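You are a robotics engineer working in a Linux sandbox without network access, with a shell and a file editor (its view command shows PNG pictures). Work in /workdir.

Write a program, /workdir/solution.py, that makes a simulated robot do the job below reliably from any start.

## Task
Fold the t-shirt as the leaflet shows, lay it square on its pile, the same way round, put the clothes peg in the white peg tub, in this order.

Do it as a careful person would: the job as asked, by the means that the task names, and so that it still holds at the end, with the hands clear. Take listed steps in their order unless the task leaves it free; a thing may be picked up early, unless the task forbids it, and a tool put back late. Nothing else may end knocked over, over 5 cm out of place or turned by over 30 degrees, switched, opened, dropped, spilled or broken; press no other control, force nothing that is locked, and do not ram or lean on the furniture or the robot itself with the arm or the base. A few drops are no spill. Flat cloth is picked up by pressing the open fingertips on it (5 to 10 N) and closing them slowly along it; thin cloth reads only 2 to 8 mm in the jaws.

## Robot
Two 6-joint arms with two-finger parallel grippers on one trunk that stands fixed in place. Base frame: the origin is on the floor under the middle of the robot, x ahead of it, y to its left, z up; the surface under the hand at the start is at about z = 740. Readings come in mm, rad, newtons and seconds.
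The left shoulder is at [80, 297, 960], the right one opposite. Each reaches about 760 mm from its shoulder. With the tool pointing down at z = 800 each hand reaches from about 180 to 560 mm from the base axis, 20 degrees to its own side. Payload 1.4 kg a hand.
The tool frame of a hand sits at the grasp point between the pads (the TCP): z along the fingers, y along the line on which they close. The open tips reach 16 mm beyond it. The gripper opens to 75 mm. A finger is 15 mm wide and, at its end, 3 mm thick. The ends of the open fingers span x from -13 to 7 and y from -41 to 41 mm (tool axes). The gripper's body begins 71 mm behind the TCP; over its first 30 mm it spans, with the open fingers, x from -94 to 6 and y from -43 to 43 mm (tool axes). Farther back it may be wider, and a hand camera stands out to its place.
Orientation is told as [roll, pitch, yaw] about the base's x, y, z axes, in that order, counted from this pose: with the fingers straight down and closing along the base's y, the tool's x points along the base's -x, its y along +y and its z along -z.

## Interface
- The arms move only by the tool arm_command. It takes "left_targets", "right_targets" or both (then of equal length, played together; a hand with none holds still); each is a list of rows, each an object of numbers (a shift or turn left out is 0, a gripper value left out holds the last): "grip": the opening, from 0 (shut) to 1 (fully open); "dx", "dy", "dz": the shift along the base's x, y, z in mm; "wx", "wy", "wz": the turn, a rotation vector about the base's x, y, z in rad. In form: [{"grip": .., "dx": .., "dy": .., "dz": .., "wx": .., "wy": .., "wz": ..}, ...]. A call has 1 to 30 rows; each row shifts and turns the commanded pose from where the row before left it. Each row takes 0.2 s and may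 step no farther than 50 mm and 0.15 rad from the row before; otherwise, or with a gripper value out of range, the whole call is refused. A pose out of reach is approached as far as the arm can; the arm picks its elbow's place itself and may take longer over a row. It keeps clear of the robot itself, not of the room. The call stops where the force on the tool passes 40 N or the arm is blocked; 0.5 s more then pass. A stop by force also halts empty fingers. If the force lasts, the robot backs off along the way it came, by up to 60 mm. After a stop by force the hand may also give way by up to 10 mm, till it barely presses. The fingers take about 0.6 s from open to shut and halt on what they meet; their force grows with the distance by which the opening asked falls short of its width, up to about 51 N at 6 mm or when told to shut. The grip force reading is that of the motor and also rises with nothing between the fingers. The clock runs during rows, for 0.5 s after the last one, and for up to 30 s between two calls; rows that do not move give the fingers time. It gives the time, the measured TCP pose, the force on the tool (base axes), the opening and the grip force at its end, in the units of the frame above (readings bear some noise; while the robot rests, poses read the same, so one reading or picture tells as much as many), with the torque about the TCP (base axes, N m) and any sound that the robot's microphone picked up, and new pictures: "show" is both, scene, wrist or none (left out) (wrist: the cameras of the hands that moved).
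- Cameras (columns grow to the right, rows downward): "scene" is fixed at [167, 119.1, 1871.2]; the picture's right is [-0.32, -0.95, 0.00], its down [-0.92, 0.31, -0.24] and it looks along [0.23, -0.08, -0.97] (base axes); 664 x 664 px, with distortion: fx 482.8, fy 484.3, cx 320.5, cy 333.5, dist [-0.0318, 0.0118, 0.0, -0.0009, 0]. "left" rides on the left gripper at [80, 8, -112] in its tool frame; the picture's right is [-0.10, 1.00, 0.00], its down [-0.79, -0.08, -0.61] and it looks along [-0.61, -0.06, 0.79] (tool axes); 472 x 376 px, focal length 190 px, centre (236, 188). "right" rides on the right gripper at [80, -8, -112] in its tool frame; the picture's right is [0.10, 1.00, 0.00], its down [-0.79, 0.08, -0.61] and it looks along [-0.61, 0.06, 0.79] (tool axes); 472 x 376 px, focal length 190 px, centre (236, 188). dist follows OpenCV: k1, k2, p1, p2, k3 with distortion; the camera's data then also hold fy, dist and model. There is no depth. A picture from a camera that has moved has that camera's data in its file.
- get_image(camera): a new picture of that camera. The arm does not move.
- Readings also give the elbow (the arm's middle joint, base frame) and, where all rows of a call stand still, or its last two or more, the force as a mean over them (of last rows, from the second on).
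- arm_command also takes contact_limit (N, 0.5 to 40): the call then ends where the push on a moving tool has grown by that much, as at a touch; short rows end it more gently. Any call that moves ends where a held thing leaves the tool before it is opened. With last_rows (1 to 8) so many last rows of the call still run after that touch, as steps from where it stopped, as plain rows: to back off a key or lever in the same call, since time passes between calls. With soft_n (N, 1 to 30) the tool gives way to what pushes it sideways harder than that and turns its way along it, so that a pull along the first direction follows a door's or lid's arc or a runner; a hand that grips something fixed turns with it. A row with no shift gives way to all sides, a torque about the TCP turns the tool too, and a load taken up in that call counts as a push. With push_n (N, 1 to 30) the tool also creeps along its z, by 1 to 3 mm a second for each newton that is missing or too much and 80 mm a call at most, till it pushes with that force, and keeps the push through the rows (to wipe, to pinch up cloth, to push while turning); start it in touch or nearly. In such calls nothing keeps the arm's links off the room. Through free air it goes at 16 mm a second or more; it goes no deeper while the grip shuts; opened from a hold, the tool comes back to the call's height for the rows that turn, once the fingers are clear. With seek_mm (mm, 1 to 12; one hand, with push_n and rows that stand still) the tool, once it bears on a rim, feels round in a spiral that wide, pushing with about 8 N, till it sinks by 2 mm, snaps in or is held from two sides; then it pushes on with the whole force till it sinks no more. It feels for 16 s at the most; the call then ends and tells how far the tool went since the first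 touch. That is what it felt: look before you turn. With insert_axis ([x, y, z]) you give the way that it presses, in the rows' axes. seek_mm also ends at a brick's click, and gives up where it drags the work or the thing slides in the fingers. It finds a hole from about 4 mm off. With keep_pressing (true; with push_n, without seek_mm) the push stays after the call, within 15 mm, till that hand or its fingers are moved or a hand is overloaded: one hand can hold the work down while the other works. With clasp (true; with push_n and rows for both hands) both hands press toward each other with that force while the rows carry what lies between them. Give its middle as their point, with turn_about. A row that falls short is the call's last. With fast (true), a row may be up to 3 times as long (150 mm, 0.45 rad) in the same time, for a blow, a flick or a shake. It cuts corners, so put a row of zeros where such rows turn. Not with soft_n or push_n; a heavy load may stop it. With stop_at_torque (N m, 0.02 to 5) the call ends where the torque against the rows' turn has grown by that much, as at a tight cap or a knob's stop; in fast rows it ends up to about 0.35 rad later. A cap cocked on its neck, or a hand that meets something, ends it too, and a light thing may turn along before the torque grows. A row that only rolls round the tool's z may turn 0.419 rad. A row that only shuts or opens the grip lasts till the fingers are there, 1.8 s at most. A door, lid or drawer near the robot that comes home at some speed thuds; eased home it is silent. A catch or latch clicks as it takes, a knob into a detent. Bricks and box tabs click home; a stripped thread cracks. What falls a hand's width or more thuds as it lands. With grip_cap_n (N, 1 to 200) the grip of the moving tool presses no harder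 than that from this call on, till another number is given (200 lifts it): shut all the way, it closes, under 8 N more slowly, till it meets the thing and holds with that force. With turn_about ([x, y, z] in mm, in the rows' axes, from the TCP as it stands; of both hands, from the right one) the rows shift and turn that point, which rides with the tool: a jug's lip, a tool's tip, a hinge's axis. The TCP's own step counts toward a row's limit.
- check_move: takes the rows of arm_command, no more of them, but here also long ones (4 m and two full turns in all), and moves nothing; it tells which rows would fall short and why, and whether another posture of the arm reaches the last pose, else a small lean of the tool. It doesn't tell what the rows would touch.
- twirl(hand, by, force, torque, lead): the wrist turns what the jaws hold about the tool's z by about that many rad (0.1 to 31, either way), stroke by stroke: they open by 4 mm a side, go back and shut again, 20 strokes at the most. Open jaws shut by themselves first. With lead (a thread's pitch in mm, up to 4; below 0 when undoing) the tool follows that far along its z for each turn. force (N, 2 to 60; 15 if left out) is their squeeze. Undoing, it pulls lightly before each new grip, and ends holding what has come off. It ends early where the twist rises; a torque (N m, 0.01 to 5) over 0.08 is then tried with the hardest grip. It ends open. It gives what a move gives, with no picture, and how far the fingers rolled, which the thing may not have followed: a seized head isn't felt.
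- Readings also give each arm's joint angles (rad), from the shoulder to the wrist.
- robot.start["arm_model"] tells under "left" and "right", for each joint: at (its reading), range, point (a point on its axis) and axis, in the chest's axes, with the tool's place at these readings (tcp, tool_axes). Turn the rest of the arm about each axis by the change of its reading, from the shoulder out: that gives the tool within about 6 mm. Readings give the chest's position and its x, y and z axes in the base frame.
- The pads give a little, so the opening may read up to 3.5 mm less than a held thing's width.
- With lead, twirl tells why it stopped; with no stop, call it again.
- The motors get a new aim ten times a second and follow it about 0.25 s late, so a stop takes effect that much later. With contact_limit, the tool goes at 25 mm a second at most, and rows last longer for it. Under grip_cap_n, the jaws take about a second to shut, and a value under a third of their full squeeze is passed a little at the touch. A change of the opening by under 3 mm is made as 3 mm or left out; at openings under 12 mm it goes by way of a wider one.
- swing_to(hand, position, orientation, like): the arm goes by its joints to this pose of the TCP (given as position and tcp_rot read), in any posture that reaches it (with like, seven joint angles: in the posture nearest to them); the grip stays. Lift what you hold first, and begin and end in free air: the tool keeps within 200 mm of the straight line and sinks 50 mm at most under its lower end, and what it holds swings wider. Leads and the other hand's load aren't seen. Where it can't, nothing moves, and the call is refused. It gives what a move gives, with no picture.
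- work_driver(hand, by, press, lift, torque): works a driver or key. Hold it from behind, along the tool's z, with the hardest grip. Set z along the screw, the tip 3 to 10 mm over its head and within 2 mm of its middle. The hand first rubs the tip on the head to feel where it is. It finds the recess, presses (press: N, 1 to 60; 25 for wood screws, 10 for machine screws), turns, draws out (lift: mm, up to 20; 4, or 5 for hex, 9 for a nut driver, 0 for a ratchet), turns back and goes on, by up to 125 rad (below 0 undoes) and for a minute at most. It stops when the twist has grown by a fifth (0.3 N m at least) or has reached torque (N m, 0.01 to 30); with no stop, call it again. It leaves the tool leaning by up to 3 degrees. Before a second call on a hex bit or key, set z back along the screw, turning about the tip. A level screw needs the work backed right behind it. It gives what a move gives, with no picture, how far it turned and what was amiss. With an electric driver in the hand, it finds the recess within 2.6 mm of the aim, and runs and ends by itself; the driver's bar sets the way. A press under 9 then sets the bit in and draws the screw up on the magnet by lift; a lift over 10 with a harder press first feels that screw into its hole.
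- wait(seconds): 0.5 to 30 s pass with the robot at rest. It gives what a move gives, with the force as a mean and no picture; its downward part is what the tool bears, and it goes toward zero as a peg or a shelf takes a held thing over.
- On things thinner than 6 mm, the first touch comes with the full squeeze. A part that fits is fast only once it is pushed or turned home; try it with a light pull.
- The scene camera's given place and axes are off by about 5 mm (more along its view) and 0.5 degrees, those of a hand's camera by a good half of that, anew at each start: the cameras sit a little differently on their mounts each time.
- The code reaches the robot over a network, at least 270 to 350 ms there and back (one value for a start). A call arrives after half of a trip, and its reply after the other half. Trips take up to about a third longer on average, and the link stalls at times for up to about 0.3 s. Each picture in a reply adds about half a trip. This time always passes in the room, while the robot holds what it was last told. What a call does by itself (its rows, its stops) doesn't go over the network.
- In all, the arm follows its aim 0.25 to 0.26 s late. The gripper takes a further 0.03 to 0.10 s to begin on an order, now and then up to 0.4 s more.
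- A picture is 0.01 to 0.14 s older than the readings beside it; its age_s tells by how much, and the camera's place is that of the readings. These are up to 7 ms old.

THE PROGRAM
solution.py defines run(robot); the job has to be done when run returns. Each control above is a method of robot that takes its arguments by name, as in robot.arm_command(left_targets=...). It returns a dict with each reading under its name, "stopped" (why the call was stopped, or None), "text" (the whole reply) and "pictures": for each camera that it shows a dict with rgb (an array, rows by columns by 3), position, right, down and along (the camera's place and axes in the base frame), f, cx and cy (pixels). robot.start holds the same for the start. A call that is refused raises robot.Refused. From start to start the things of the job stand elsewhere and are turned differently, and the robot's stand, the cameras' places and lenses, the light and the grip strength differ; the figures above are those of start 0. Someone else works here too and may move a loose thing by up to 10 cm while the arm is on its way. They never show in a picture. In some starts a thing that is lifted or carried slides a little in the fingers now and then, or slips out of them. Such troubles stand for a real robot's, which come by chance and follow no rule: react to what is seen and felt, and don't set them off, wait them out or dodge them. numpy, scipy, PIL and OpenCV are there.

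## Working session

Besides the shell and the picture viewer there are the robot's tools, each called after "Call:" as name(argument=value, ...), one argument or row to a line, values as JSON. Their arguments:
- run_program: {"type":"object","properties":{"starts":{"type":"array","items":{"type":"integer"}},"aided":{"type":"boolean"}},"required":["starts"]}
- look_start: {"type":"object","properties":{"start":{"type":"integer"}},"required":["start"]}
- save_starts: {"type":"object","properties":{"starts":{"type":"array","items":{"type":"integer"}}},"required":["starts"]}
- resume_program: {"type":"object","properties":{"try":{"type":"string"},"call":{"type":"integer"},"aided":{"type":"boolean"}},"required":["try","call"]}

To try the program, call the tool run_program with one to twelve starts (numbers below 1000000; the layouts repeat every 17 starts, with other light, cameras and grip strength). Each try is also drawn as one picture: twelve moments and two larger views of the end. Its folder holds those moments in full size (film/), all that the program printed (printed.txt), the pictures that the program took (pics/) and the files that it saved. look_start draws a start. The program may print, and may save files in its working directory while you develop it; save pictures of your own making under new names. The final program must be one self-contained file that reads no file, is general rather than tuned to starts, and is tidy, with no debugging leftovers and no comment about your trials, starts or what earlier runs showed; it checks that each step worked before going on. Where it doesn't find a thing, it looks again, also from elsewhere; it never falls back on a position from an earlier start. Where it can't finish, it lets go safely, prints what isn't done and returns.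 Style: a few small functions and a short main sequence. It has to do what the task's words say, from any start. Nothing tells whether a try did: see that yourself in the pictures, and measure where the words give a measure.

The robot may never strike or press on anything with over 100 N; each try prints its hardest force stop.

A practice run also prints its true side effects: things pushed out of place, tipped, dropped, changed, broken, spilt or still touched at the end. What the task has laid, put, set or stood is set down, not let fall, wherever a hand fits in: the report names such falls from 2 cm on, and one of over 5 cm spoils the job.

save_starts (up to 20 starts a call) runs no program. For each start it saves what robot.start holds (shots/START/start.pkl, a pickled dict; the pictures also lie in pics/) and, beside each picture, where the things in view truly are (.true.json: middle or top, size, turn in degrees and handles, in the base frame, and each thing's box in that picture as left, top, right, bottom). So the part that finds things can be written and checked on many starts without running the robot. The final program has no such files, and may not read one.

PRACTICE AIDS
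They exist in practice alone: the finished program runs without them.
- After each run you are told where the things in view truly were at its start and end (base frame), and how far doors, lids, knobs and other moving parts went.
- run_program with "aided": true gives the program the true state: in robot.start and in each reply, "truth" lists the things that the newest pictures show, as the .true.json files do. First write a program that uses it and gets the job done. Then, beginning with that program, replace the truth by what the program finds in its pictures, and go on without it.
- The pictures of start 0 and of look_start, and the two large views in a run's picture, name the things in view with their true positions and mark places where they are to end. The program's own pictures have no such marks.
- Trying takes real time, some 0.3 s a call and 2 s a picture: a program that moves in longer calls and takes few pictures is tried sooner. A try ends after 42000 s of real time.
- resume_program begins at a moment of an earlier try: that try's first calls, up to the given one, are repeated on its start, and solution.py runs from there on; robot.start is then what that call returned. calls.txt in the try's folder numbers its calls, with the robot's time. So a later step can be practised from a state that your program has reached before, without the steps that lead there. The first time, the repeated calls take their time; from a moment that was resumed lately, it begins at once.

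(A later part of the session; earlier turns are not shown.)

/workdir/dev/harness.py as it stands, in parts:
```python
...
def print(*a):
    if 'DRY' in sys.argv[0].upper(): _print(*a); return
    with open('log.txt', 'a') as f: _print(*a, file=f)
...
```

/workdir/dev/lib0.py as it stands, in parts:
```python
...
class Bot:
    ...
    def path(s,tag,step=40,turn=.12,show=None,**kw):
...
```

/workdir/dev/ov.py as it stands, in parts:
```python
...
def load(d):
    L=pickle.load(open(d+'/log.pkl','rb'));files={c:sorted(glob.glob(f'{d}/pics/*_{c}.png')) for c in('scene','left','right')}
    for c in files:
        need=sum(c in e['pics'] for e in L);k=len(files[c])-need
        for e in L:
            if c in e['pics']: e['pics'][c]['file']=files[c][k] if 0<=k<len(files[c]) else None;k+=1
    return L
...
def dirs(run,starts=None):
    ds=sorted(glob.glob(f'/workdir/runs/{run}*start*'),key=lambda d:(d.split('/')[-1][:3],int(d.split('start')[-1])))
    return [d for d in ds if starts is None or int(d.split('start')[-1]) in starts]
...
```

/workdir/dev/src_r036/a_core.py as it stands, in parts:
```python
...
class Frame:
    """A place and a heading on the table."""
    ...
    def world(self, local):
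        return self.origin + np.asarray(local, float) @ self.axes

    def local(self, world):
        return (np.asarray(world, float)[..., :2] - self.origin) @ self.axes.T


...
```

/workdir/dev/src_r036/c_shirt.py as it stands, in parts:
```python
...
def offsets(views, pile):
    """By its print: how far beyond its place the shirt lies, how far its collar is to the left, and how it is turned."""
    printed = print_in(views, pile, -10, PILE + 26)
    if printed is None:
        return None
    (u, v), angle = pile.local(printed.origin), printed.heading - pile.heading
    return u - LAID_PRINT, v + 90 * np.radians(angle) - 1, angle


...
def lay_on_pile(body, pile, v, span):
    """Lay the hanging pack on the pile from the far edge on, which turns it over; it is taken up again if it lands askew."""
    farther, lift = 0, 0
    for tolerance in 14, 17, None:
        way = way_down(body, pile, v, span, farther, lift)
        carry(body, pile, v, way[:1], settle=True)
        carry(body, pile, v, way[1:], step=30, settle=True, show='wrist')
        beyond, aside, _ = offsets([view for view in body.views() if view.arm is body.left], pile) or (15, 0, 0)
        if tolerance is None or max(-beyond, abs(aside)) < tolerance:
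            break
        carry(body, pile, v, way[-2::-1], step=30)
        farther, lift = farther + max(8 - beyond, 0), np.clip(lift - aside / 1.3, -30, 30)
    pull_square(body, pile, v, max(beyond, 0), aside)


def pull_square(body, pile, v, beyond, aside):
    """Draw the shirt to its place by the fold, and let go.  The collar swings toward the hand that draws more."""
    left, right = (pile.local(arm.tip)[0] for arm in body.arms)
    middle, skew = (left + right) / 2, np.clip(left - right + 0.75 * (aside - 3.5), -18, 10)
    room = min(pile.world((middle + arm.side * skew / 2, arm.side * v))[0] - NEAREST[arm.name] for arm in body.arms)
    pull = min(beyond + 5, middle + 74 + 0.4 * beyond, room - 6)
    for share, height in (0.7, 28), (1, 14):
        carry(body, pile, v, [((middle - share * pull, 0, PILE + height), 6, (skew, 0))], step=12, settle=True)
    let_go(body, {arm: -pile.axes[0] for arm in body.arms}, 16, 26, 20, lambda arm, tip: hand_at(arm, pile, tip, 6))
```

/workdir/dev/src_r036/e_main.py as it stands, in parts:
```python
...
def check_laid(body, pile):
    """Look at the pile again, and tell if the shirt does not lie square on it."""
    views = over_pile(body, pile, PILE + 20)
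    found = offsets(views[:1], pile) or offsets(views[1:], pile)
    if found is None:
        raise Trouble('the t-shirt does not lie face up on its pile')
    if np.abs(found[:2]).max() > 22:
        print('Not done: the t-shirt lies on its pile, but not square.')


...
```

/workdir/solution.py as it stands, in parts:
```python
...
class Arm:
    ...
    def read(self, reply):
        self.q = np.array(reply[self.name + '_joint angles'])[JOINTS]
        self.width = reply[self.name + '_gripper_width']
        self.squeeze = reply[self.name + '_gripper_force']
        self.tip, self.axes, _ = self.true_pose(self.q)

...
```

View /workdir/v/a.png

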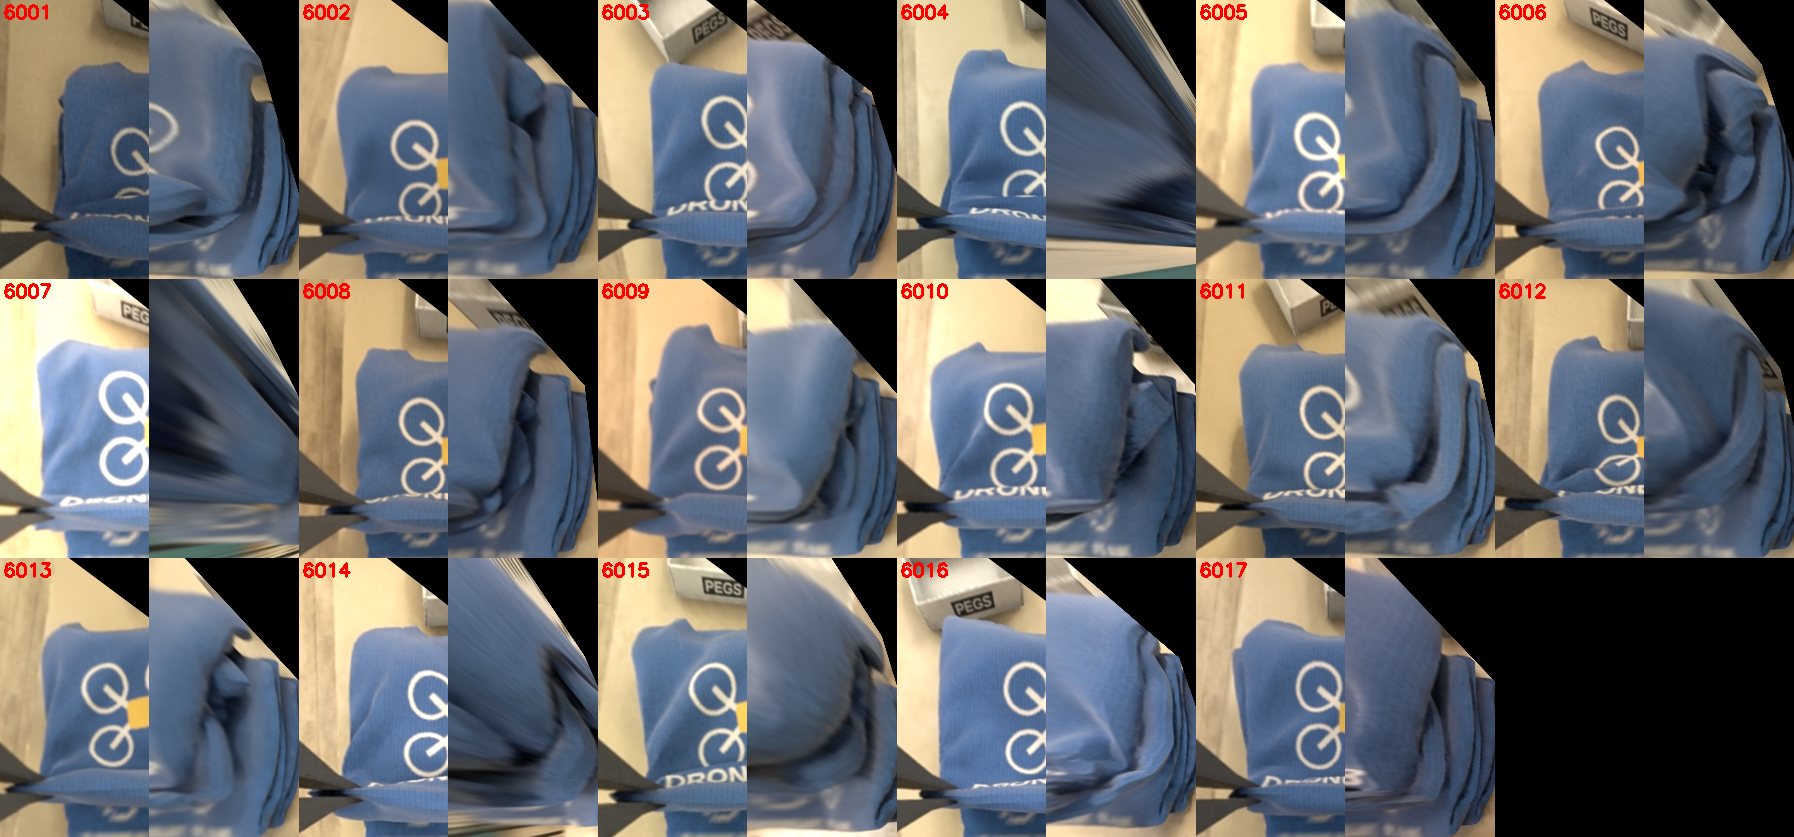

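```bash
cd /workdir/dev; cat > hm.py <<'E'
import sys;sys.path.insert(0,'/workdir/dev')
from pk import *
for R in sys.argv[1:]:
  for d in dirs(R):
    L=pickle.load(open(d+'/log.pkl','rb'));ks=[k for k,e in enumerate(L) if 'strip' in e.get('notes',{})]
    if not ks: continue
    o,h,size=L[ks[-1]]['notes']['strip'];hem=Frame(Frame(o,h).world((-size[0]/2,0)),h)
    end=next(k for k in range(ks[-1],len(L)) if L[k]['who']=='fold_hem');seg=L[ks[-1]+1:end]
    pe=[k for k,e in enumerate(seg) if e['who']=='pinch_end'];pr=[k for k,e in enumerate(seg) if e['who']=='press'][0]
    s=int(d.split('start')[-1]);t=f'{R} {s} {s%17:2d} y {hem.origin[1]:5.0f} n {len(pe)} '
    for n in 'left','right':
        a=seg[pr]['arms'][n];b=seg[pe[0]-1]['arms'][n]
        t+=f"| {n[0]} press {np.r_[hem.local(a['tip']),a['tip'][2]].round()} F {seg[pr]['rep'][n+'_contact_force'][2]:4.0f} shut {hem.local(b['tip']).round()} w "+' '.join(f"{seg[k]['rep'][n+'_gripper_width']:.1f}" for k in pe)+f" end {L[end]['rep'][n+'_gripper_width']:.1f} "
    print(t,'STOP' if any(not e['ok'] and e['who'] in('press','pinch') for e in seg) else '')
E
python hm.py 031 032 033 035 2>&1 | grep -v "WARN\|Warn\|nanm"; diff <(sed -n '/^def pinch_end/,/^def holding/p' src_r031/c_shirt.py) <(sed -n '/^def pinch_end/,/^def holding/p' ../src/c_shirt.py)
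```

```text
031 2007  1 y   -63 n 1 | l press [  8.  67. 743.] F   19 shut [26. 59.] w 2.9 end 2.9 | r press [  7. -65. 742.] F   12 shut [ 14. -65.] w 4.2 end 4.2  
031 2008  2 y   -34 n 2 | l press [  6.  69. 740.] F   16 shut [25. 60.] w 1.5 2.7 end 2.7 | r press [  5. -69. 739.] F   11 shut [ 22. -61.] w 3.3 3.3 end 3.3  
031 2009  3 y    29 n 2 | l press [  6.  71. 742.] F   17 shut [23. 65.] w 2.0 4.6 end 4.6 | r press [  9. -71. 743.] F   16 shut [ 20. -64.] w 2.9 2.9 end 2.9  
031 2012  6 y    22 n 1 | l press [  8.  70. 743.] F   17 shut [23. 63.] w 4.0 end 4.0 | r press [  7. -71. 742.] F   15 shut [ 23. -64.] w 4.2 end 4.2  
031 2013  7 y  -116 n 1 | l press [  8.  65. 746.] F   18 shut [27. 55.] w 3.6 end 3.6 | r press [  5. -67. 740.] F   12 shut [ 19. -64.] w 4.0 end 4.0  
031 2014  8 y   -83 n 1 | l press [  9.  69. 744.] F   16 shut [23. 61.] w 3.0 end 2.7 | r press [  7. -67. 742.] F   15 shut [ 13. -67.] w 4.2 end 4.2  
031 2015  9 y   -89 n 1 | l press [  7.  68. 744.] F   17 shut [24. 57.] w 3.3 end 3.3 | r press [  4. -69. 740.] F    9 shut [ 13. -69.] w 3.6 end 3.6  
031 2017 11 y   -37 n 1 | l press [  8.  67. 744.] F   14 shut [25. 60.] w 2.8 end 2.8 | r press [ 10. -66. 743.] F   14 shut [ 26. -60.] w 3.1 end 3.1  
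031 2018 12 y  -113 n 1 | l press [  8.  65. 743.] F   15 shut [22. 57.] w 4.0 end 4.0 | r press [  3. -66. 740.] F   11 shut [ 18. -64.] w 3.2 end 3.2  
031 2019 13 y     2 n 1 | l press [  8.  70. 742.] F   14 shut [24. 62.] w 3.0 end 3.0 | r press [  7. -71. 741.] F   12 shut [ 21. -66.] w 2.7 end 2.5  
031 2020 14 y    29 n 1 | l press [  7.  71. 742.] F   16 shut [18. 67.] w 2.8 end 2.8 | r press [  8. -72. 743.] F   15 shut [ 29. -64.] w 4.2 end 4.2  
031 2022 16 y   -74 n 2 | l press [  9.  69. 741.] F   15 shut [24. 60.] w 2.2 4.0 end 4.0 | r press [  5. -69. 742.] F   12 shut [ 19. -65.] w 3.2 3.2 end 3.2  
032 3009  0 y    -6 n 2 | l press [  6.  70. 744.] F   19 shut [27. 59.] w 4.0 4.0 end 4.0 | r press [  8. -68. 743.] F   17 shut [ 29. -61.] w 2.2 4.2 end 4.2  
032 3011  2 y   -49 n 2 | l press [  6.  70. 739.] F   13 shut [19. 64.] w 2.1 3.6 end 3.2 | r press [  4. -67. 740.] F   11 shut [ 17. -63.] w 3.8 3.8 end 3.8  
032 3012  3 y    40 n 2 | l press [  2.  80. 737.] F   10 shut [16. 78.] w 1.6 2.4 end 2.4 | r press [  7. -78. 742.] F   16 shut [ 21. -71.] w 4.4 4.4 end 4.4  
032 3013  4 y   -44 n 2 | l press [  8.  67. 745.] F   20 shut [24. 57.] w 3.2 3.2 end 3.2 | r press [  6. -69. 741.] F   15 shut [ 21. -63.] w 2.0 2.1 end 2.1  
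032 3014  5 y    12 n 1 | l press [  8.  66. 745.] F   20 shut [24. 59.] w 4.1 end 4.1 | r press [  7. -71. 740.] F   16 shut [ 21. -65.] w 3.2 end 3.2  
032 3015  6 y    30 n 2 | l press [  6.  68. 741.] F   13 shut [23. 62.] w 2.2 3.8 end 3.8 | r press [  6. -68. 745.] F   18 shut [ 23. -59.] w 2.2 4.2 end 4.2  
032 3018  9 y   -86 n 1 | l press [  7.  63. 741.] F   15 shut [21. 53.] w 4.6 end 4.6 | r press [  4. -64. 741.] F   12 shut [ 14. -63.] w 4.3 end 4.3  
032 3019 10 y    -3 n 1 | l press [  8.  71. 744.] F   15 shut [24. 62.] w 4.3 end 4.3 | r press [  8. -69. 742.] F   12 shut [ 23. -64.] w 4.3 end 4.3  
032 3020 11 y   -36 n 1 | l press [  7.  66. 745.] F   19 shut [29. 56.] w 4.5 end 4.5 | r press [  7. -68. 742.] F   11 shut [ 20. -64.] w 4.2 end 4.2  
032 3022 13 y     0 n 1 | l press [  7.  65. 743.] F   16 shut [22. 57.] w 3.2 end 3.2 | r press [  4. -68. 740.] F   12 shut [ 20. -61.] w 3.5 end 3.5  
032 3023 14 y    29 n 1 | l press [  7.  70. 741.] F   12 shut [18. 68.] w 3.2 end 3.2 | r press [  8. -70. 743.] F   15 shut [ 18. -66.] w 3.5 end 3.2  
032 3024 15 y    19 n 1 | l press [  5.  73. 742.] F   10 shut [18. 69.] w 2.5 end 2.5 | r press [  8. -74. 741.] F   15 shut [ 21. -67.] w 3.4 end 3.4  
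033 4013  1 y   -84 n 2 | l press [  8.  65. 743.] F   16 shut [25. 61.] w 2.0 2.9 end 2.9 | r press [  7. -65. 742.] F   15 shut [ 22. -61.] w 4.5 4.5 end 4.4  STOP
033 4015  3 y    32 n 2 | l press [  2.  76. 737.] F   11 shut [13. 73.] w 1.8 4.2 end 4.2 | r press [  7. -75. 740.] F   14 shut [ 25. -67.] w 3.5 3.5 end 3.5  
033 4017  5 y     8 n 2 | l press [  8.  67. 743.] F   17 shut [30. 59.] w 3.1 3.1 end 2.9 | r press [  7. -69. 739.] F   11 shut [ 21. -64.] w 0.0 2.2 end 2.1  
033 4018  6 y    34 n 1 | l press [  6.  72. 742.] F   17 shut [22. 67.] w 3.2 end 3.2 | r press [  8. -71. 743.] F   14 shut [ 20. -65.] w 3.1 end 3.1  
033 4019  7 y  -131 n 2 | l press [  7.  65. 743.] F   14 shut [24. 57.] w 1.6 4.0 end 3.8 | r press [  6. -64. 742.] F   14 shut [ 23. -61.] w 4.2 4.2 end 4.2  
033 4020  8 y   -85 n 1 | l press [  8.  68. 743.] F   19 shut [19. 59.] w 3.9 end 3.9 | r press [  5. -66. 741.] F   14 shut [ 21. -62.] w 3.9 end 3.9  
033 4022 10 y     3 n 1 | l press [  8.  69. 743.] F   20 shut [27. 57.] w 3.8 end 3.8 | r press [  8. -69. 742.] F   14 shut [ 18. -65.] w 4.4 end 4.4  
033 4023 11 y   -45 n 1 | l press [  8.  65. 743.] F   19 shut [23. 59.] w 3.1 end 3.1 | r press [  7. -64. 741.] F   15 shut [ 22. -61.] w 3.5 end 3.5  STOP
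033 4024 12 y  -122 n 1 | l press [  8.  65. 743.] F   16 shut [24. 52.] w 3.1 end 3.1 | r press [  4. -65. 739.] F   10 shut [ 21. -63.] w 3.9 end 3.4  
033 4027 15 y    15 n 1 | l press [  7.  73. 742.] F   16 shut [24. 65.] w 3.6 end 3.6 | r press [  8. -71. 742.] F   15 shut [ 24. -63.] w 4.1 end 4.1  
033 4028 16 y   -83 n 1 | l press [  8.  69. 742.] F   18 shut [25. 59.] w 4.2 end 4.2 | r press [  5. -67. 743.] F   17 shut [ 18. -65.] w 2.7 end 2.7  
033 4032  3 y    44 n 1 | l press [  6.  70. 741.] F   12 shut [21. 66.] w 3.0 end 3.0 | r press [  7. -71. 739.] F   14 shut [ 26. -62.] w 2.6 end 2.3  
035 5001  3 y    37 n 2 | l press [  3.  73. 738.] F   11 shut [16. 67.] w 0.0 2.6 end 2.6 | r press [  8. -72. 741.] F   15 shut [ 22. -64.] w 4.5 4.5 end 4.5  
035 5004  6 y    33 n 1 | l press [  6.  69. 742.] F   16 shut [22. 62.] w 2.9 end 2.9 | r press [  7. -69. 742.] F   17 shut [ 29. -57.] w 4.9 end 4.8  
035 5011 13 y     9 n 1 | l press [  8.  65. 744.] F   16 shut [23. 56.] w 3.1 end 3.1 | r press [  9. -67. 741.] F   16 shut [ 22. -60.] w 3.1 end 3.1  
035 5018  3 y    42 n 2 | l press [  7.  70. 741.] F   12 shut [21. 65.] w 0.0 2.6 end 2.4 | r press [  8. -69. 744.] F   18 shut [ 24. -60.] w 3.2 3.2 end 3.2  
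035 5021  6 y    26 n 2 | l press [  5.  66. 739.] F   10 shut [19. 61.] w 2.2 4.3 end 4.3 | r press [  8. -65. 743.] F   17 shut [ 26. -57.] w 3.6 3.6 end 3.6  
035 5028 13 y    16 n 1 | l press [  7.  67. 742.] F   16 shut [24. 60.] w 2.6 end 2.6 | r press [  7. -68. 739.] F   12 shut [ 23. -62.] w 4.3 end 4.3  
035 5035  3 y    39 n 1 | l press [  8.  72. 742.] F   10 shut [21. 68.] w 3.3 end 3.3 | r press [  8. -72. 742.] F   17 shut [ 24. -64.] w 3.3 end 3.3  
035 5052  3 y    55 n 2 | l press [  4.  72. 742.] F   14 shut [12. 69.] w 0.0 1.9 end 1.9 | r press [  8. -74. 741.] F   16 shut [ 20. -67.] w 4.1 4.1 end 4.1  
035 5069  3 y    30 n 2 | l press [  8.  68. 743.] F   14 shut [23. 63.] w 1.6 2.4 end 2.4 | r press [  6. -70. 740.] F   14 shut [ 20. -64.] w 4.0 4.0 end 4.0  
035 5086  3 y    39 n 1 | l press [  5.  70. 739.] F   10 shut [16. 67.] w 3.7 end 3.6 | r press [  7. -70. 741.] F   13 shut [ 22. -63.] w 4.9 end 4.9  
035 5103  3 y    45 n 2 | l press [  6.  68. 743.] F   13 shut [18. 65.] w 2.0 4.1 end 4.1 | r press [  6. -71. 738.] F   15 shut [ 16. -67.] w 3.9 3.9 end 3.9  
035 5120  3 y    29 n 2 | l press [  3.  73. 736.] F    8 shut [20. 67.] w 0.3 3.9 end 3.9 | r press [  6. -69. 742.] F   16 shut [ 22. -60.] w 3.4 3.4 end 3.4  
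```

```bash
cd /workdir; python - <<'E'
p='src/c_shirt.py';s=open(p).read()
for a,b in (("v + 90 * np.radians(angle) - 1, angle","v + 90 * np.radians(angle) + 4, angle"),("for tolerance in 14, 17, None:","for tolerance in 15, 19, None:"),("0.75 * (aside - 3.5)","0.75 * (aside - 8.5)")):
    assert s.count(a)==1;s=s.replace(a,b)
open(p,'w').write(s)
p='src/e_main.py';s=open(p).read();assert s.count('.max() > 22')==1;open(p,'w').write(s.replace('.max() > 22','.max() > 25'))
E
python dev/build.py h2 x10; dev/dr.sh 0 2>&1 | tail -2 | cut -c1-120; python dev/build.py; diff solution.py runs/038_start6017/solution.py; cp -r src dev/src_r040
```

```text
   q peg set (np.float64(587.4951087834), np.float64(403.73067910940256), np.float64(-103.98567708492817)) [583.5 404.7 
== time 329.7
890c890
<     return u - LAID_PRINT, v + 90 * np.radians(angle) + 4, angle
---
>     return u - LAID_PRINT, v + 90 * np.radians(angle) - 1, angle
959c959
<     for tolerance in 15, 19, None:
---
>     for tolerance in 14, 17, None:
974c974
<     middle, skew = (left + right) / 2, np.clip(left - right + 0.75 * (aside - 8.5), -18, 10)
---
>     middle, skew = (left + right) / 2, np.clip(left - right + 0.75 * (aside - 3.5), -18, 10)
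1138c1138
<     if np.abs(found[:2]).max() > 25:
---
>     if np.abs(found[:2]).max() > 22:
```

Call:
run_program(
  starts=[6023,6024,6025,6026,6027,6028,6029,6030,6031,6032,6033,6034],
)

```text
start 6023: the program ran to its end; ended at 344 s after 125 calls; force stops 0; side effects: none; picture: runs/040_start6023/film.png
truly, at the start (base frame, mm): blue club t-shirt middle [434.0, 30.0, 742.0], its own corners (two of the hem, then the upper outer ends) [[174.0, -152.0, 742.0], [174.0, 212.0, 743.0], [561.0, 305.0, 743.0], [561.0, -245.0, 743.0]], the middle of its top edge [658.0, 30.0, 742.0], 100% lying open; clothes peg middle [405.0, -200.0, 748.0], turned -17.0 degrees; white peg tub top [559.0, 431.0, 744.0], turned -118.0 degrees; folded blue t-shirt middle [316.0, 416.0, 771.0], turned -93.0 degrees; folded blue t-shirt middle [325.0, 405.0, 750.0], turned -95.0 degrees; peg tub middle [559.0, 431.0, 756.0], turned -118.0 degrees; field tray middle [315.0, -397.0, 755.0], turned -90.0 degrees
truly, at the end (base frame, mm): blue club t-shirt middle [307.0, 420.0, 793.0], its own corners (two of the hem, then the upper outer ends) [[413.0, 476.0, 788.0], [405.0, 386.0, 795.0], [350.0, 464.0, 800.0], [325.0, 354.0, 792.0]], the middle of its top edge [440.0, 421.0, 776.0], 28% lying open; clothes peg middle [566.0, 432.0, 752.0], turned 66.0 degrees; white peg tub top [558.0, 432.0, 744.0], turned -118.0 degrees; folded blue t-shirt middle [316.0, 416.0, 771.0], turned -93.0 degrees; folded blue t-shirt middle [325.0, 405.0, 750.0], turned -95.0 degrees; field tray middle [315.0, -397.0, 755.0], turned -90.0 degrees; landing cloth middle [547.0, -381.0, 769.0], its own corners [[525.0, -363.0, 767.0], [570.0, -483.0, 745.0], [479.0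, -280.0, 766.0], [564.0, -322.0, 740.0]], 16% lying open; peg tub middle [558.0, 432.0, 756.0], turned -118.0 degrees

start 6024: the program ran to its end; ended at 379 s after 125 calls; force stops 0; side effects: none; picture: runs/040_start6024/film.png
truly, at the start (base frame, mm): blue club t-shirt middle [434.0, 80.0, 742.0], its own corners (two of the hem, then the upper outer ends) [[174.0, -102.0, 742.0], [174.0, 262.0, 743.0], [561.0, 355.0, 743.0], [561.0, -195.0, 743.0]], the middle of its top edge [658.0, 80.0, 742.0], 100% lying open; clothes peg middle [346.0, -184.0, 748.0], turned 1.0 degrees; white peg tub top [533.0, 503.0, 744.0], turned -107.0 degrees; folded blue t-shirt middle [309.0, 500.0, 771.0], turned -88.0 degrees; folded blue t-shirt middle [319.0, 494.0, 750.0], turned -90.0 degrees; field tray middle [315.0, -347.0, 755.0], turned -90.0 degrees; peg tub middle [533.0, 503.0, 756.0], turned -107.0 degrees; landing cloth middle [547.0, -331.0, 769.0], its own corners [[525.0, -313.0, 767.0], [570.0, -433.0, 745.0], [479.0, -230.0, 766.0], [564.0, -272.0, 740.0]], 16% lying open
truly, at the end (base frame, mm): blue club t-shirt middle [309.0, 494.0, 795.0], its own corners (two of the hem, then the upper outer ends) [[381.0, 561.0, 798.0], [414.0, 396.0, 772.0], [386.0, 517.0, 790.0], [351.0, 484.0, 795.0]], the middle of its top edge [433.0, 498.0, 776.0], 30% lying open; clothes peg middle [541.0, 505.0, 752.0], turned 74.0 degrees; white peg tub top [532.0, 504.0, 744.0], turned -107.0 degrees; folded blue t-shirt middle [309.0, 500.0, 771.0], turned -88.0 degrees; field tray middle [315.0, -347.0, 755.0], turned -90.0 degrees; peg tub middle [532.0, 504.0, 756.0], turned -107.0 degrees; landing cloth middle [547.0, -331.0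, 769.0], its own corners [[525.0, -313.0, 767.0], [570.0, -433.0, 745.0], [479.0, -230.0, 766.0], [564.0, -272.0, 740.0]], 16% lying open

start 6025: the program ran to its end; ended at 349 s after 124 calls; force stops 0; side effects: none; picture: runs/040_start6025/film.png
truly, at the start (base frame, mm): blue club t-shirt middle [434.0, -120.0, 742.0], its own corners (two of the hem, then the upper outer ends) [[174.0, -302.0, 742.0], [174.0, 62.0, 743.0], [561.0, 155.0, 743.0], [561.0, -395.0, 743.0]], the middle of its top edge [658.0, -120.0, 742.0], 100% lying open; clothes peg middle [346.0, -375.0, 748.0], turned -15.0 degrees; white peg tub top [602.0, 287.0, 744.0], turned -93.0 degrees; folded blue t-shirt middle [374.0, 308.0, 771.0], turned -89.0 degrees; folded blue t-shirt middle [383.0, 301.0, 750.0], turned -91.0 degrees; field tray middle [315.0, -547.0, 755.0], turned -90.0 degrees; landing cloth middle [547.0, -531.0, 769.0], its own corners [[525.0, -513.0, 767.0], [570.0, -633.0, 745.0], [479.0, -430.0, 766.0], [564.0, -472.0, 740.0]], 16% lying open
truly, at the end (base frame, mm): blue club t-shirt middle [371.0, 310.0, 796.0], its own corners (two of the hem, then the upper outer ends) [[476.0, 377.0, 785.0], [458.0, 270.0, 785.0], [421.0, 366.0, 807.0], [406.0, 238.0, 804.0]], the middle of its top edge [501.0, 294.0, 774.0], 27% lying open; clothes peg middle [597.0, 291.0, 752.0], turned -93.0 degrees; white peg tub top [602.0, 287.0, 744.0], turned -93.0 degrees; field tray middle [315.0, -547.0, 755.0], turned -90.0 degrees; folded blue t-shirt middle [374.0, 308.0, 771.0], turned -89.0 degrees; folded blue t-shirt middle [383.0, 301.0, 750.0], turned -91.0 degrees; landing cloth middle [547.0, -531.0, 769.0], its own corners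 [[525.0, -513.0, 767.0], [570.0, -633.0, 745.0], [479.0, -430.0, 766.0], [564.0, -472.0, 740.0]], 16% lying open

start 6026: the program ran to its end; ended at 345 s after 122 calls; force stops 0; side effects: none; picture: runs/040_start6026/film.png
truly, at the start (base frame, mm): blue club t-shirt middle [434.0, -70.0, 742.0], its own corners (two of the hem, then the upper outer ends) [[174.0, -252.0, 742.0], [174.0, 112.0, 743.0], [561.0, 205.0, 743.0], [561.0, -345.0, 743.0]], the middle of its top edge [658.0, -70.0, 742.0], 100% lying open; clothes peg middle [333.0, -308.0, 748.0], turned 8.0 degrees; white peg tub top [597.0, 306.0, 744.0], turned -83.0 degrees; folded blue t-shirt middle [383.0, 349.0, 771.0], turned -88.0 degrees; folded blue t-shirt middle [392.0, 342.0, 750.0], turned -91.0 degrees; field tray middle [315.0, -497.0, 755.0], turned -90.0 degrees; peg tub middle [597.0, 306.0, 756.0], turned -83.0 degrees
truly, at the end (base frame, mm): blue club t-shirt middle [372.0, 348.0, 795.0], its own corners (two of the hem, then the upper outer ends) [[469.0, 395.0, 786.0], [471.0, 297.0, 787.0], [422.0, 404.0, 812.0], [413.0, 281.0, 796.0]], the middle of its top edge [497.0, 370.0, 783.0], 28% lying open; clothes peg middle [595.0, 306.0, 752.0], turned -81.0 degrees; white peg tub top [597.0, 305.0, 744.0], turned -83.0 degrees; field tray middle [315.0, -497.0, 755.0], turned -90.0 degrees; folded blue t-shirt middle [383.0, 349.0, 771.0], turned -88.0 degrees; folded blue t-shirt middle [392.0, 342.0, 750.0], turned -91.0 degrees; landing cloth middle [547.0, -481.0, 769.0], its own corners [[525.0, -463.0, 767.0], [570.0, -583.0, 745.0], [479.0, -380.0, 766.0], [564.0, -422.0, 740.0]], 16% lying open

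start 6027: the program ran to its end; ended at 347 s after 124 calls; force stops 0; side effects: none; picture: runs/040_start6027/film.png
truly, at the start (base frame, mm): blue club t-shirt middle [434.0, -70.0, 742.0], its own corners (two of the hem, then the upper outer ends) [[174.0, -252.0, 742.0], [174.0, 112.0, 743.0], [561.0, 205.0, 743.0], [561.0, -345.0, 743.0]], the middle of its top edge [658.0, -70.0, 742.0], 100% lying open; clothes peg middle [323.0, -333.0, 748.0], turned -2.0 degrees; white peg tub top [588.0, 283.0, 744.0], turned -96.0 degrees; folded blue t-shirt middle [369.0, 339.0, 771.0], turned -84.0 degrees; folded blue t-shirt middle [383.0, 336.0, 750.0], turned -87.0 degrees; field tray middle [315.0, -497.0, 755.0], turned -90.0 degrees; peg tub middle [588.0, 283.0, 756.0], turned -96.0 degrees; landing cloth middle [547.0, -481.0, 769.0], its own corners [[525.0, -463.0, 767.0], [570.0, -583.0, 745.0], [479.0, -380.0, 766.0], [564.0, -422.0, 740.0]], 16% lying open
truly, at the end (base frame, mm): blue club t-shirt middle [365.0, 339.0, 795.0], its own corners (two of the hem, then the upper outer ends) [[467.0, 440.0, 786.0], [442.0, 322.0, 797.0], [422.0, 389.0, 804.0], [391.0, 281.0, 806.0]], the middle of its top edge [492.0, 354.0, 777.0], 29% lying open; clothes peg middle [591.0, 288.0, 752.0], turned 83.0 degrees; white peg tub top [586.0, 283.0, 744.0], turned -96.0 degrees; field tray middle [315.0, -497.0, 755.0], turned -90.0 degrees; folded blue t-shirt middle [369.0, 339.0, 771.0], turned -84.0 degrees; folded blue t-shirt middle [383.0, 336.0, 750.0], turned -87.0 degrees; landing cloth middle [547.0, -481.0, 769.0], its own corners [[525.0, -463.0, 767.0], [570.0, -583.0, 745.0], [479.0, -380.0, 766.0], [564.0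, -422.0, 740.0]], 16% lying open

start 6028: the program ran to its end; ended at 361 s after 130 calls; force stops 0; side effects: none; picture: runs/040_start6028/film.png
truly, at the start (base frame, mm): blue club t-shirt middle [434.0, 30.0, 742.0], its own corners (two of the hem, then the upper outer ends) [[174.0, -152.0, 742.0], [174.0, 212.0, 743.0], [561.0, 305.0, 743.0], [561.0, -245.0, 743.0]], the middle of its top edge [658.0, 30.0, 742.0], 100% lying open; clothes peg middle [322.0, -224.0, 748.0], turned 3.0 degrees; white peg tub top [562.0, 449.0, 744.0], turned -59.0 degrees; folded blue t-shirt middle [319.0, 402.0, 771.0], turned -86.0 degrees; folded blue t-shirt middle [333.0, 398.0, 750.0], turned -88.0 degrees; field tray middle [315.0, -397.0, 755.0], turned -90.0 degrees; peg tub middle [562.0, 449.0, 756.0], turned -59.0 degrees; landing cloth middle [547.0, -381.0, 769.0], its own corners [[525.0, -363.0, 767.0], [570.0, -483.0, 745.0], [479.0, -280.0, 766.0], [564.0, -322.0, 740.0]], 16% lying open
truly, at the end (base frame, mm): blue club t-shirt middle [321.0, 399.0, 794.0], its own corners (two of the hem, then the upper outer ends) [[435.0, 501.0, 782.0], [415.0, 368.0, 785.0], [372.0, 456.0, 806.0], [362.0, 314.0, 794.0]], the middle of its top edge [445.0, 412.0, 778.0], 27% lying open; clothes peg middle [552.0, 451.0, 752.0], turned -60.0 degrees; white peg tub top [561.0, 449.0, 744.0], turned -59.0 degrees; folded blue t-shirt middle [319.0, 402.0, 771.0], turned -86.0 degrees; folded blue t-shirt middle [333.0, 398.0, 750.0], turned -88.0 degrees; field tray middle [315.0, -397.0, 755.0], turned -90.0 degrees; landing cloth middle [547.0, -381.0, 769.0], its own corners [[525.0, -363.0, 767.0], [570.0, -483.0, 745.0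], [479.0, -280.0, 766.0], [564.0, -322.0, 740.0]], 16% lying open; peg tub middle [561.0, 449.0, 756.0], turned -59.0 degrees

start 6029: the program ran to its end; ended at 352 s after 122 calls; force stops 0; side effects: none; picture: runs/040_start6029/film.png
truly, at the start (base frame, mm): blue club t-shirt middle [434.0, -20.0, 742.0], its own corners (two of the hem, then the upper outer ends) [[174.0, -202.0, 742.0], [174.0, 162.0, 743.0], [561.0, 255.0, 743.0], [561.0, -295.0, 743.0]], the middle of its top edge [658.0, -20.0, 742.0], 100% lying open; clothes peg middle [399.0, -231.0, 748.0], turned -13.0 degrees; white peg tub top [587.0, 365.0, 744.0], turned -90.0 degrees; folded blue t-shirt middle [378.0, 400.0, 771.0], turned -88.0 degrees; folded blue t-shirt middle [388.0, 393.0, 750.0], turned -91.0 degrees; peg tub middle [587.0, 365.0, 756.0], turned -90.0 degrees; field tray middle [315.0, -447.0, 755.0], turned -90.0 degrees; landing cloth middle [547.0, -431.0, 769.0], its own corners [[525.0, -413.0, 767.0], [570.0, -533.0, 745.0], [479.0, -330.0, 766.0], [564.0, -372.0, 740.0]], 16% lying open
truly, at the end (base frame, mm): blue club t-shirt middle [369.0, 403.0, 795.0], its own corners (two of the hem, then the upper outer ends) [[436.0, 442.0, 805.0], [463.0, 352.0, 791.0], [426.0, 445.0, 808.0], [403.0, 349.0, 792.0]], the middle of its top edge [493.0, 422.0, 783.0], 28% lying open; clothes peg middle [588.0, 369.0, 752.0], turned 87.0 degrees; white peg tub top [585.0, 365.0, 744.0], turned -90.0 degrees; folded blue t-shirt middle [378.0, 400.0, 771.0], turned -88.0 degrees; field tray middle [315.0, -447.0, 755.0], turned -90.0 degrees; folded blue t-shirt middle [388.0, 393.0, 750.0], turned -91.0 degrees; landing cloth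 middle [547.0, -431.0, 769.0], its own corners [[525.0, -413.0, 767.0], [570.0, -533.0, 745.0], [479.0, -330.0, 766.0], [564.0, -372.0, 740.0]], 16% lying open; peg tub middle [585.0, 365.0, 756.0], turned -90.0 degrees

start 6030: the program ran to its end; ended at 350 s after 119 calls; force stops 0; side effects: none; picture: runs/040_start6030/film.png
truly, at the start (base frame, mm): blue club t-shirt middle [434.0, -120.0, 742.0], its own corners (two of the hem, then the upper outer ends) [[174.0, -302.0, 742.0], [174.0, 62.0, 743.0], [561.0, 155.0, 743.0], [561.0, -395.0, 743.0]], the middle of its top edge [658.0, -120.0, 742.0], 100% lying open; clothes peg middle [305.0, -345.0, 748.0], turned 8.0 degrees; white peg tub top [605.0, 261.0, 744.0], turned -87.0 degrees; folded blue t-shirt middle [360.0, 295.0, 771.0], turned -82.0 degrees; folded blue t-shirt middle [373.0, 295.0, 750.0], turned -84.0 degrees; field tray middle [315.0, -547.0, 755.0], turned -90.0 degrees
truly, at the end (base frame, mm): blue club t-shirt middle [351.0, 298.0, 795.0], its own corners (two of the hem, then the upper outer ends) [[442.0, 363.0, 786.0], [431.0, 275.0, 797.0], [416.0, 326.0, 808.0], [387.0, 248.0, 798.0]], the middle of its top edge [481.0, 322.0, 776.0], 28% lying open; clothes peg middle [601.0, 268.0, 752.0], turned -88.0 degrees; white peg tub top [604.0, 261.0, 744.0], turned -87.0 degrees; field tray middle [315.0, -547.0, 755.0], turned -90.0 degrees; folded blue t-shirt middle [360.0, 295.0, 771.0], turned -82.0 degrees; folded blue t-shirt middle [373.0, 295.0, 750.0], turned -84.0 degrees; landing cloth middle [547.0, -531.0, 769.0], its own corners [[525.0, -513.0, 767.0], [570.0, -633.0, 745.0], [479.0, -430.0, 766.0], [564.0, -472.0, 740.0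]], 16% lying open

start 6031: the program ran to its end; ended at 369 s after 130 calls; force stops 0; side effects: none; picture: runs/040_start6031/film.png
truly, at the start (base frame, mm): blue club t-shirt middle [434.0, 30.0, 742.0], its own corners (two of the hem, then the upper outer ends) [[174.0, -152.0, 742.0], [174.0, 212.0, 743.0], [561.0, 305.0, 743.0], [561.0, -245.0, 743.0]], the middle of its top edge [658.0, 30.0, 742.0], 100% lying open; clothes peg middle [290.0, -190.0, 748.0], turned -1.0 degrees; white peg tub top [593.0, 421.0, 744.0], turned -88.0 degrees; folded blue t-shirt middle [378.0, 459.0, 771.0], turned -92.0 degrees; folded blue t-shirt middle [387.0, 449.0, 750.0], turned -94.0 degrees; peg tub middle [593.0, 421.0, 756.0], turned -88.0 degrees; field tray middle [315.0, -397.0, 755.0], turned -90.0 degrees
truly, at the end (base frame, mm): blue club t-shirt middle [371.0, 451.0, 795.0], its own corners (two of the hem, then the upper outer ends) [[459.0, 480.0, 792.0], [465.0, 411.0, 787.0], [433.0, 480.0, 808.0], [409.0, 394.0, 791.0]], the middle of its top edge [497.0, 451.0, 782.0], 28% lying open; clothes peg middle [596.0, 419.0, 752.0], turned 90.0 degrees; white peg tub top [593.0, 421.0, 744.0], turned -88.0 degrees; field tray middle [315.0, -397.0, 755.0], turned -90.0 degrees; folded blue t-shirt middle [387.0, 449.0, 750.0], turned -94.0 degrees; landing cloth middle [547.0, -381.0, 769.0], its own corners [[525.0, -363.0, 767.0], [570.0, -483.0, 745.0], [479.0, -280.0, 766.0], [564.0, -322.0, 740.0]], 16% lying open; peg tub middle [593.0, 421.0, 756.0], turned -88.0 degrees

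start 6032: the program ran to its end; ended at 376 s after 130 calls; force stops 0; side effects: none; picture: runs/040_start6032/film.png
truly, at the start (base frame, mm): blue club t-shirt middle [434.0, 80.0, 742.0], its own corners (two of the hem, then the upper outer ends) [[174.0, -102.0, 742.0], [174.0, 262.0, 743.0], [561.0, 355.0, 743.0], [561.0, -195.0, 743.0]], the middle of its top edge [658.0, 80.0, 742.0], 100% lying open; clothes peg middle [327.0, -169.0, 748.0], turned 9.0 degrees; white peg tub top [560.0, 517.0, 744.0], turned -87.0 degrees; folded blue t-shirt middle [333.0, 454.0, 771.0], turned -81.0 degrees; folded blue t-shirt middle [347.0, 455.0, 750.0], turned -84.0 degrees; field tray middle [315.0, -347.0, 755.0], turned -90.0 degrees; peg tub middle [560.0, 517.0, 756.0], turned -87.0 degrees; landing cloth middle [547.0, -331.0, 769.0], its own corners [[525.0, -313.0, 767.0], [570.0, -433.0, 745.0], [479.0, -230.0, 766.0], [564.0, -272.0, 740.0]], 16% lying open
truly, at the end (base frame, mm): blue club t-shirt middle [340.0, 454.0, 792.0], its own corners (two of the hem, then the upper outer ends) [[430.0, 511.0, 790.0], [450.0, 425.0, 785.0], [412.0, 496.0, 798.0], [388.0, 419.0, 791.0]], the middle of its top edge [457.0, 477.0, 773.0], 29% lying open; clothes peg middle [561.0, 509.0, 752.0], turned 96.0 degrees; white peg tub top [560.0, 517.0, 744.0], turned -87.0 degrees; folded blue t-shirt middle [333.0, 454.0, 771.0], turned -81.0 degrees; folded blue t-shirt middle [347.0, 455.0, 750.0], turned -84.0 degrees; field tray middle [315.0, -347.0, 755.0], turned -90.0 degrees; peg tub middle [560.0, 517.0, 756.0], turned -87.0 degrees; landing cloth middle [547.0, -331.0, 769.0], its own corners [[525.0, -313.0, 767.0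], [570.0, -433.0, 745.0], [479.0, -230.0, 766.0], [564.0, -272.0, 740.0]], 16% lying open

start 6033: the program ran to its end; ended at 352 s after 126 calls; force stops 0; side effects: none; picture: runs/040_start6033/film.png
truly, at the start (base frame, mm): blue club t-shirt middle [434.0, 30.0, 742.0], its own corners (two of the hem, then the upper outer ends) [[174.0, -152.0, 742.0], [174.0, 212.0, 743.0], [561.0, 305.0, 743.0], [561.0, -245.0, 743.0]], the middle of its top edge [658.0, 30.0, 742.0], 100% lying open; clothes peg middle [316.0, -231.0, 748.0], turned -27.0 degrees; white peg tub top [544.0, 477.0, 744.0], turned -80.0 degrees; folded blue t-shirt middle [316.0, 404.0, 771.0], turned -97.0 degrees; folded blue t-shirt middle [325.0, 390.0, 750.0], turned -99.0 degrees; field tray middle [315.0, -397.0, 755.0], turned -90.0 degrees
truly, at the end (base frame, mm): blue club t-shirt middle [315.0, 398.0, 794.0], its own corners (two of the hem, then the upper outer ends) [[398.0, 433.0, 799.0], [408.0, 315.0, 788.0], [364.0, 444.0, 814.0], [366.0, 361.0, 797.0]], the middle of its top edge [440.0, 382.0, 774.0], 30% lying open; clothes peg middle [550.0, 481.0, 752.0], turned 97.0 degrees; white peg tub top [542.0, 477.0, 744.0], turned -80.0 degrees; field tray middle [315.0, -397.0, 755.0], turned -90.0 degrees; landing cloth middle [547.0, -381.0, 769.0], its own corners [[525.0, -363.0, 767.0], [570.0, -483.0, 745.0], [479.0, -280.0, 766.0], [564.0, -322.0, 740.0]], 16% lying open; peg tub middle [542.0, 477.0, 756.0], turned -80.0 degrees

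start 6034: the program ran to its end; ended at 357 s after 130 calls; force stops 0; side effects: none; picture: runs/040_start6034/film.png
truly, at the start (base frame, mm): blue club t-shirt middle [434.0, -70.0, 742.0], its own corners (two of the hem, then the upper outer ends) [[174.0, -252.0, 742.0], [174.0, 112.0, 743.0], [561.0, 205.0, 743.0], [561.0, -345.0, 743.0]], the middle of its top edge [658.0, -70.0, 742.0], 100% lying open; clothes peg middle [341.0, -282.0, 748.0], turned 16.0 degrees; white peg tub top [587.0, 331.0, 744.0], turned -78.0 degrees; field tray middle [315.0, -497.0, 755.0], turned -90.0 degrees; folded blue t-shirt middle [359.0, 338.0, 771.0], turned -83.0 degrees; folded blue t-shirt middle [373.0, 336.0, 750.0], turned -85.0 degrees; landing cloth middle [547.0, -481.0, 769.0], its own corners [[525.0, -463.0, 767.0], [570.0, -583.0, 745.0], [479.0, -380.0, 766.0], [564.0, -422.0, 740.0]], 16% lying open; peg tub middle [587.0, 331.0, 756.0], turned -78.0 degrees
truly, at the end (base frame, mm): blue club t-shirt middle [350.0, 332.0, 796.0], its own corners (two of the hem, then the upper outer ends) [[433.0, 374.0, 788.0], [445.0, 279.0, 787.0], [415.0, 374.0, 805.0], [402.0, 295.0, 807.0]], the middle of its top edge [478.0, 345.0, 782.0], 27% lying open; clothes peg middle [576.0, 335.0, 752.0], turned -83.0 degrees; white peg tub top [587.0, 331.0, 744.0], turned -78.0 degrees; field tray middle [315.0, -497.0, 755.0], turned -90.0 degrees; folded blue t-shirt middle [359.0, 338.0, 771.0], turned -83.0 degrees; folded blue t-shirt middle [373.0, 336.0, 750.0], turned -85.0 degrees; landing cloth middle [547.0, -481.0, 769.0], its own corners [[525.0, -463.0, 767.0], [570.0, -583.0, 745.0], [479.0, -380.0, 766.0], [564.0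, -422.0, 740.0]], 16% lying open
```

Call:
save_starts(
  starts=[6023,6024,6025,6026,6027,6028,6029,6030,6031,6032,6033,6034],
)

```text
shots/6023: start.pkl, pics/000_scene.true.json, pics/000_right.true.json, pics/000_left.true.json
shots/6024: start.pkl, pics/000_scene.true.json, pics/000_right.true.json, pics/000_left.true.json
shots/6025: start.pkl, pics/000_scene.true.json, pics/000_right.true.json, pics/000_left.true.json
shots/6026: start.pkl, pics/000_scene.true.json, pics/000_right.true.json, pics/000_left.true.json
shots/6027: start.pkl, pics/000_scene.true.json, pics/000_right.true.json, pics/000_left.true.json
shots/6028: start.pkl, pics/000_scene.true.json, pics/000_right.true.json, pics/000_left.true.json
shots/6029: start.pkl, pics/000_scene.true.json, pics/000_right.true.json, pics/000_left.true.json
shots/6030: start.pkl, pics/000_scene.true.json, pics/000_right.true.json, pics/000_left.true.json
shots/6031: start.pkl, pics/000_scene.true.json, pics/000_right.true.json, pics/000_left.true.json
shots/6032: start.pkl, pics/000_scene.true.json, pics/000_right.true.json, pics/000_left.true.json
shots/6033: start.pkl, pics/000_scene.true.json, pics/000_right.true.json, pics/000_left.true.json
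shots/6034: start.pkl, pics/000_scene.true.json, pics/000_right.true.json, pics/000_left.true.json
```

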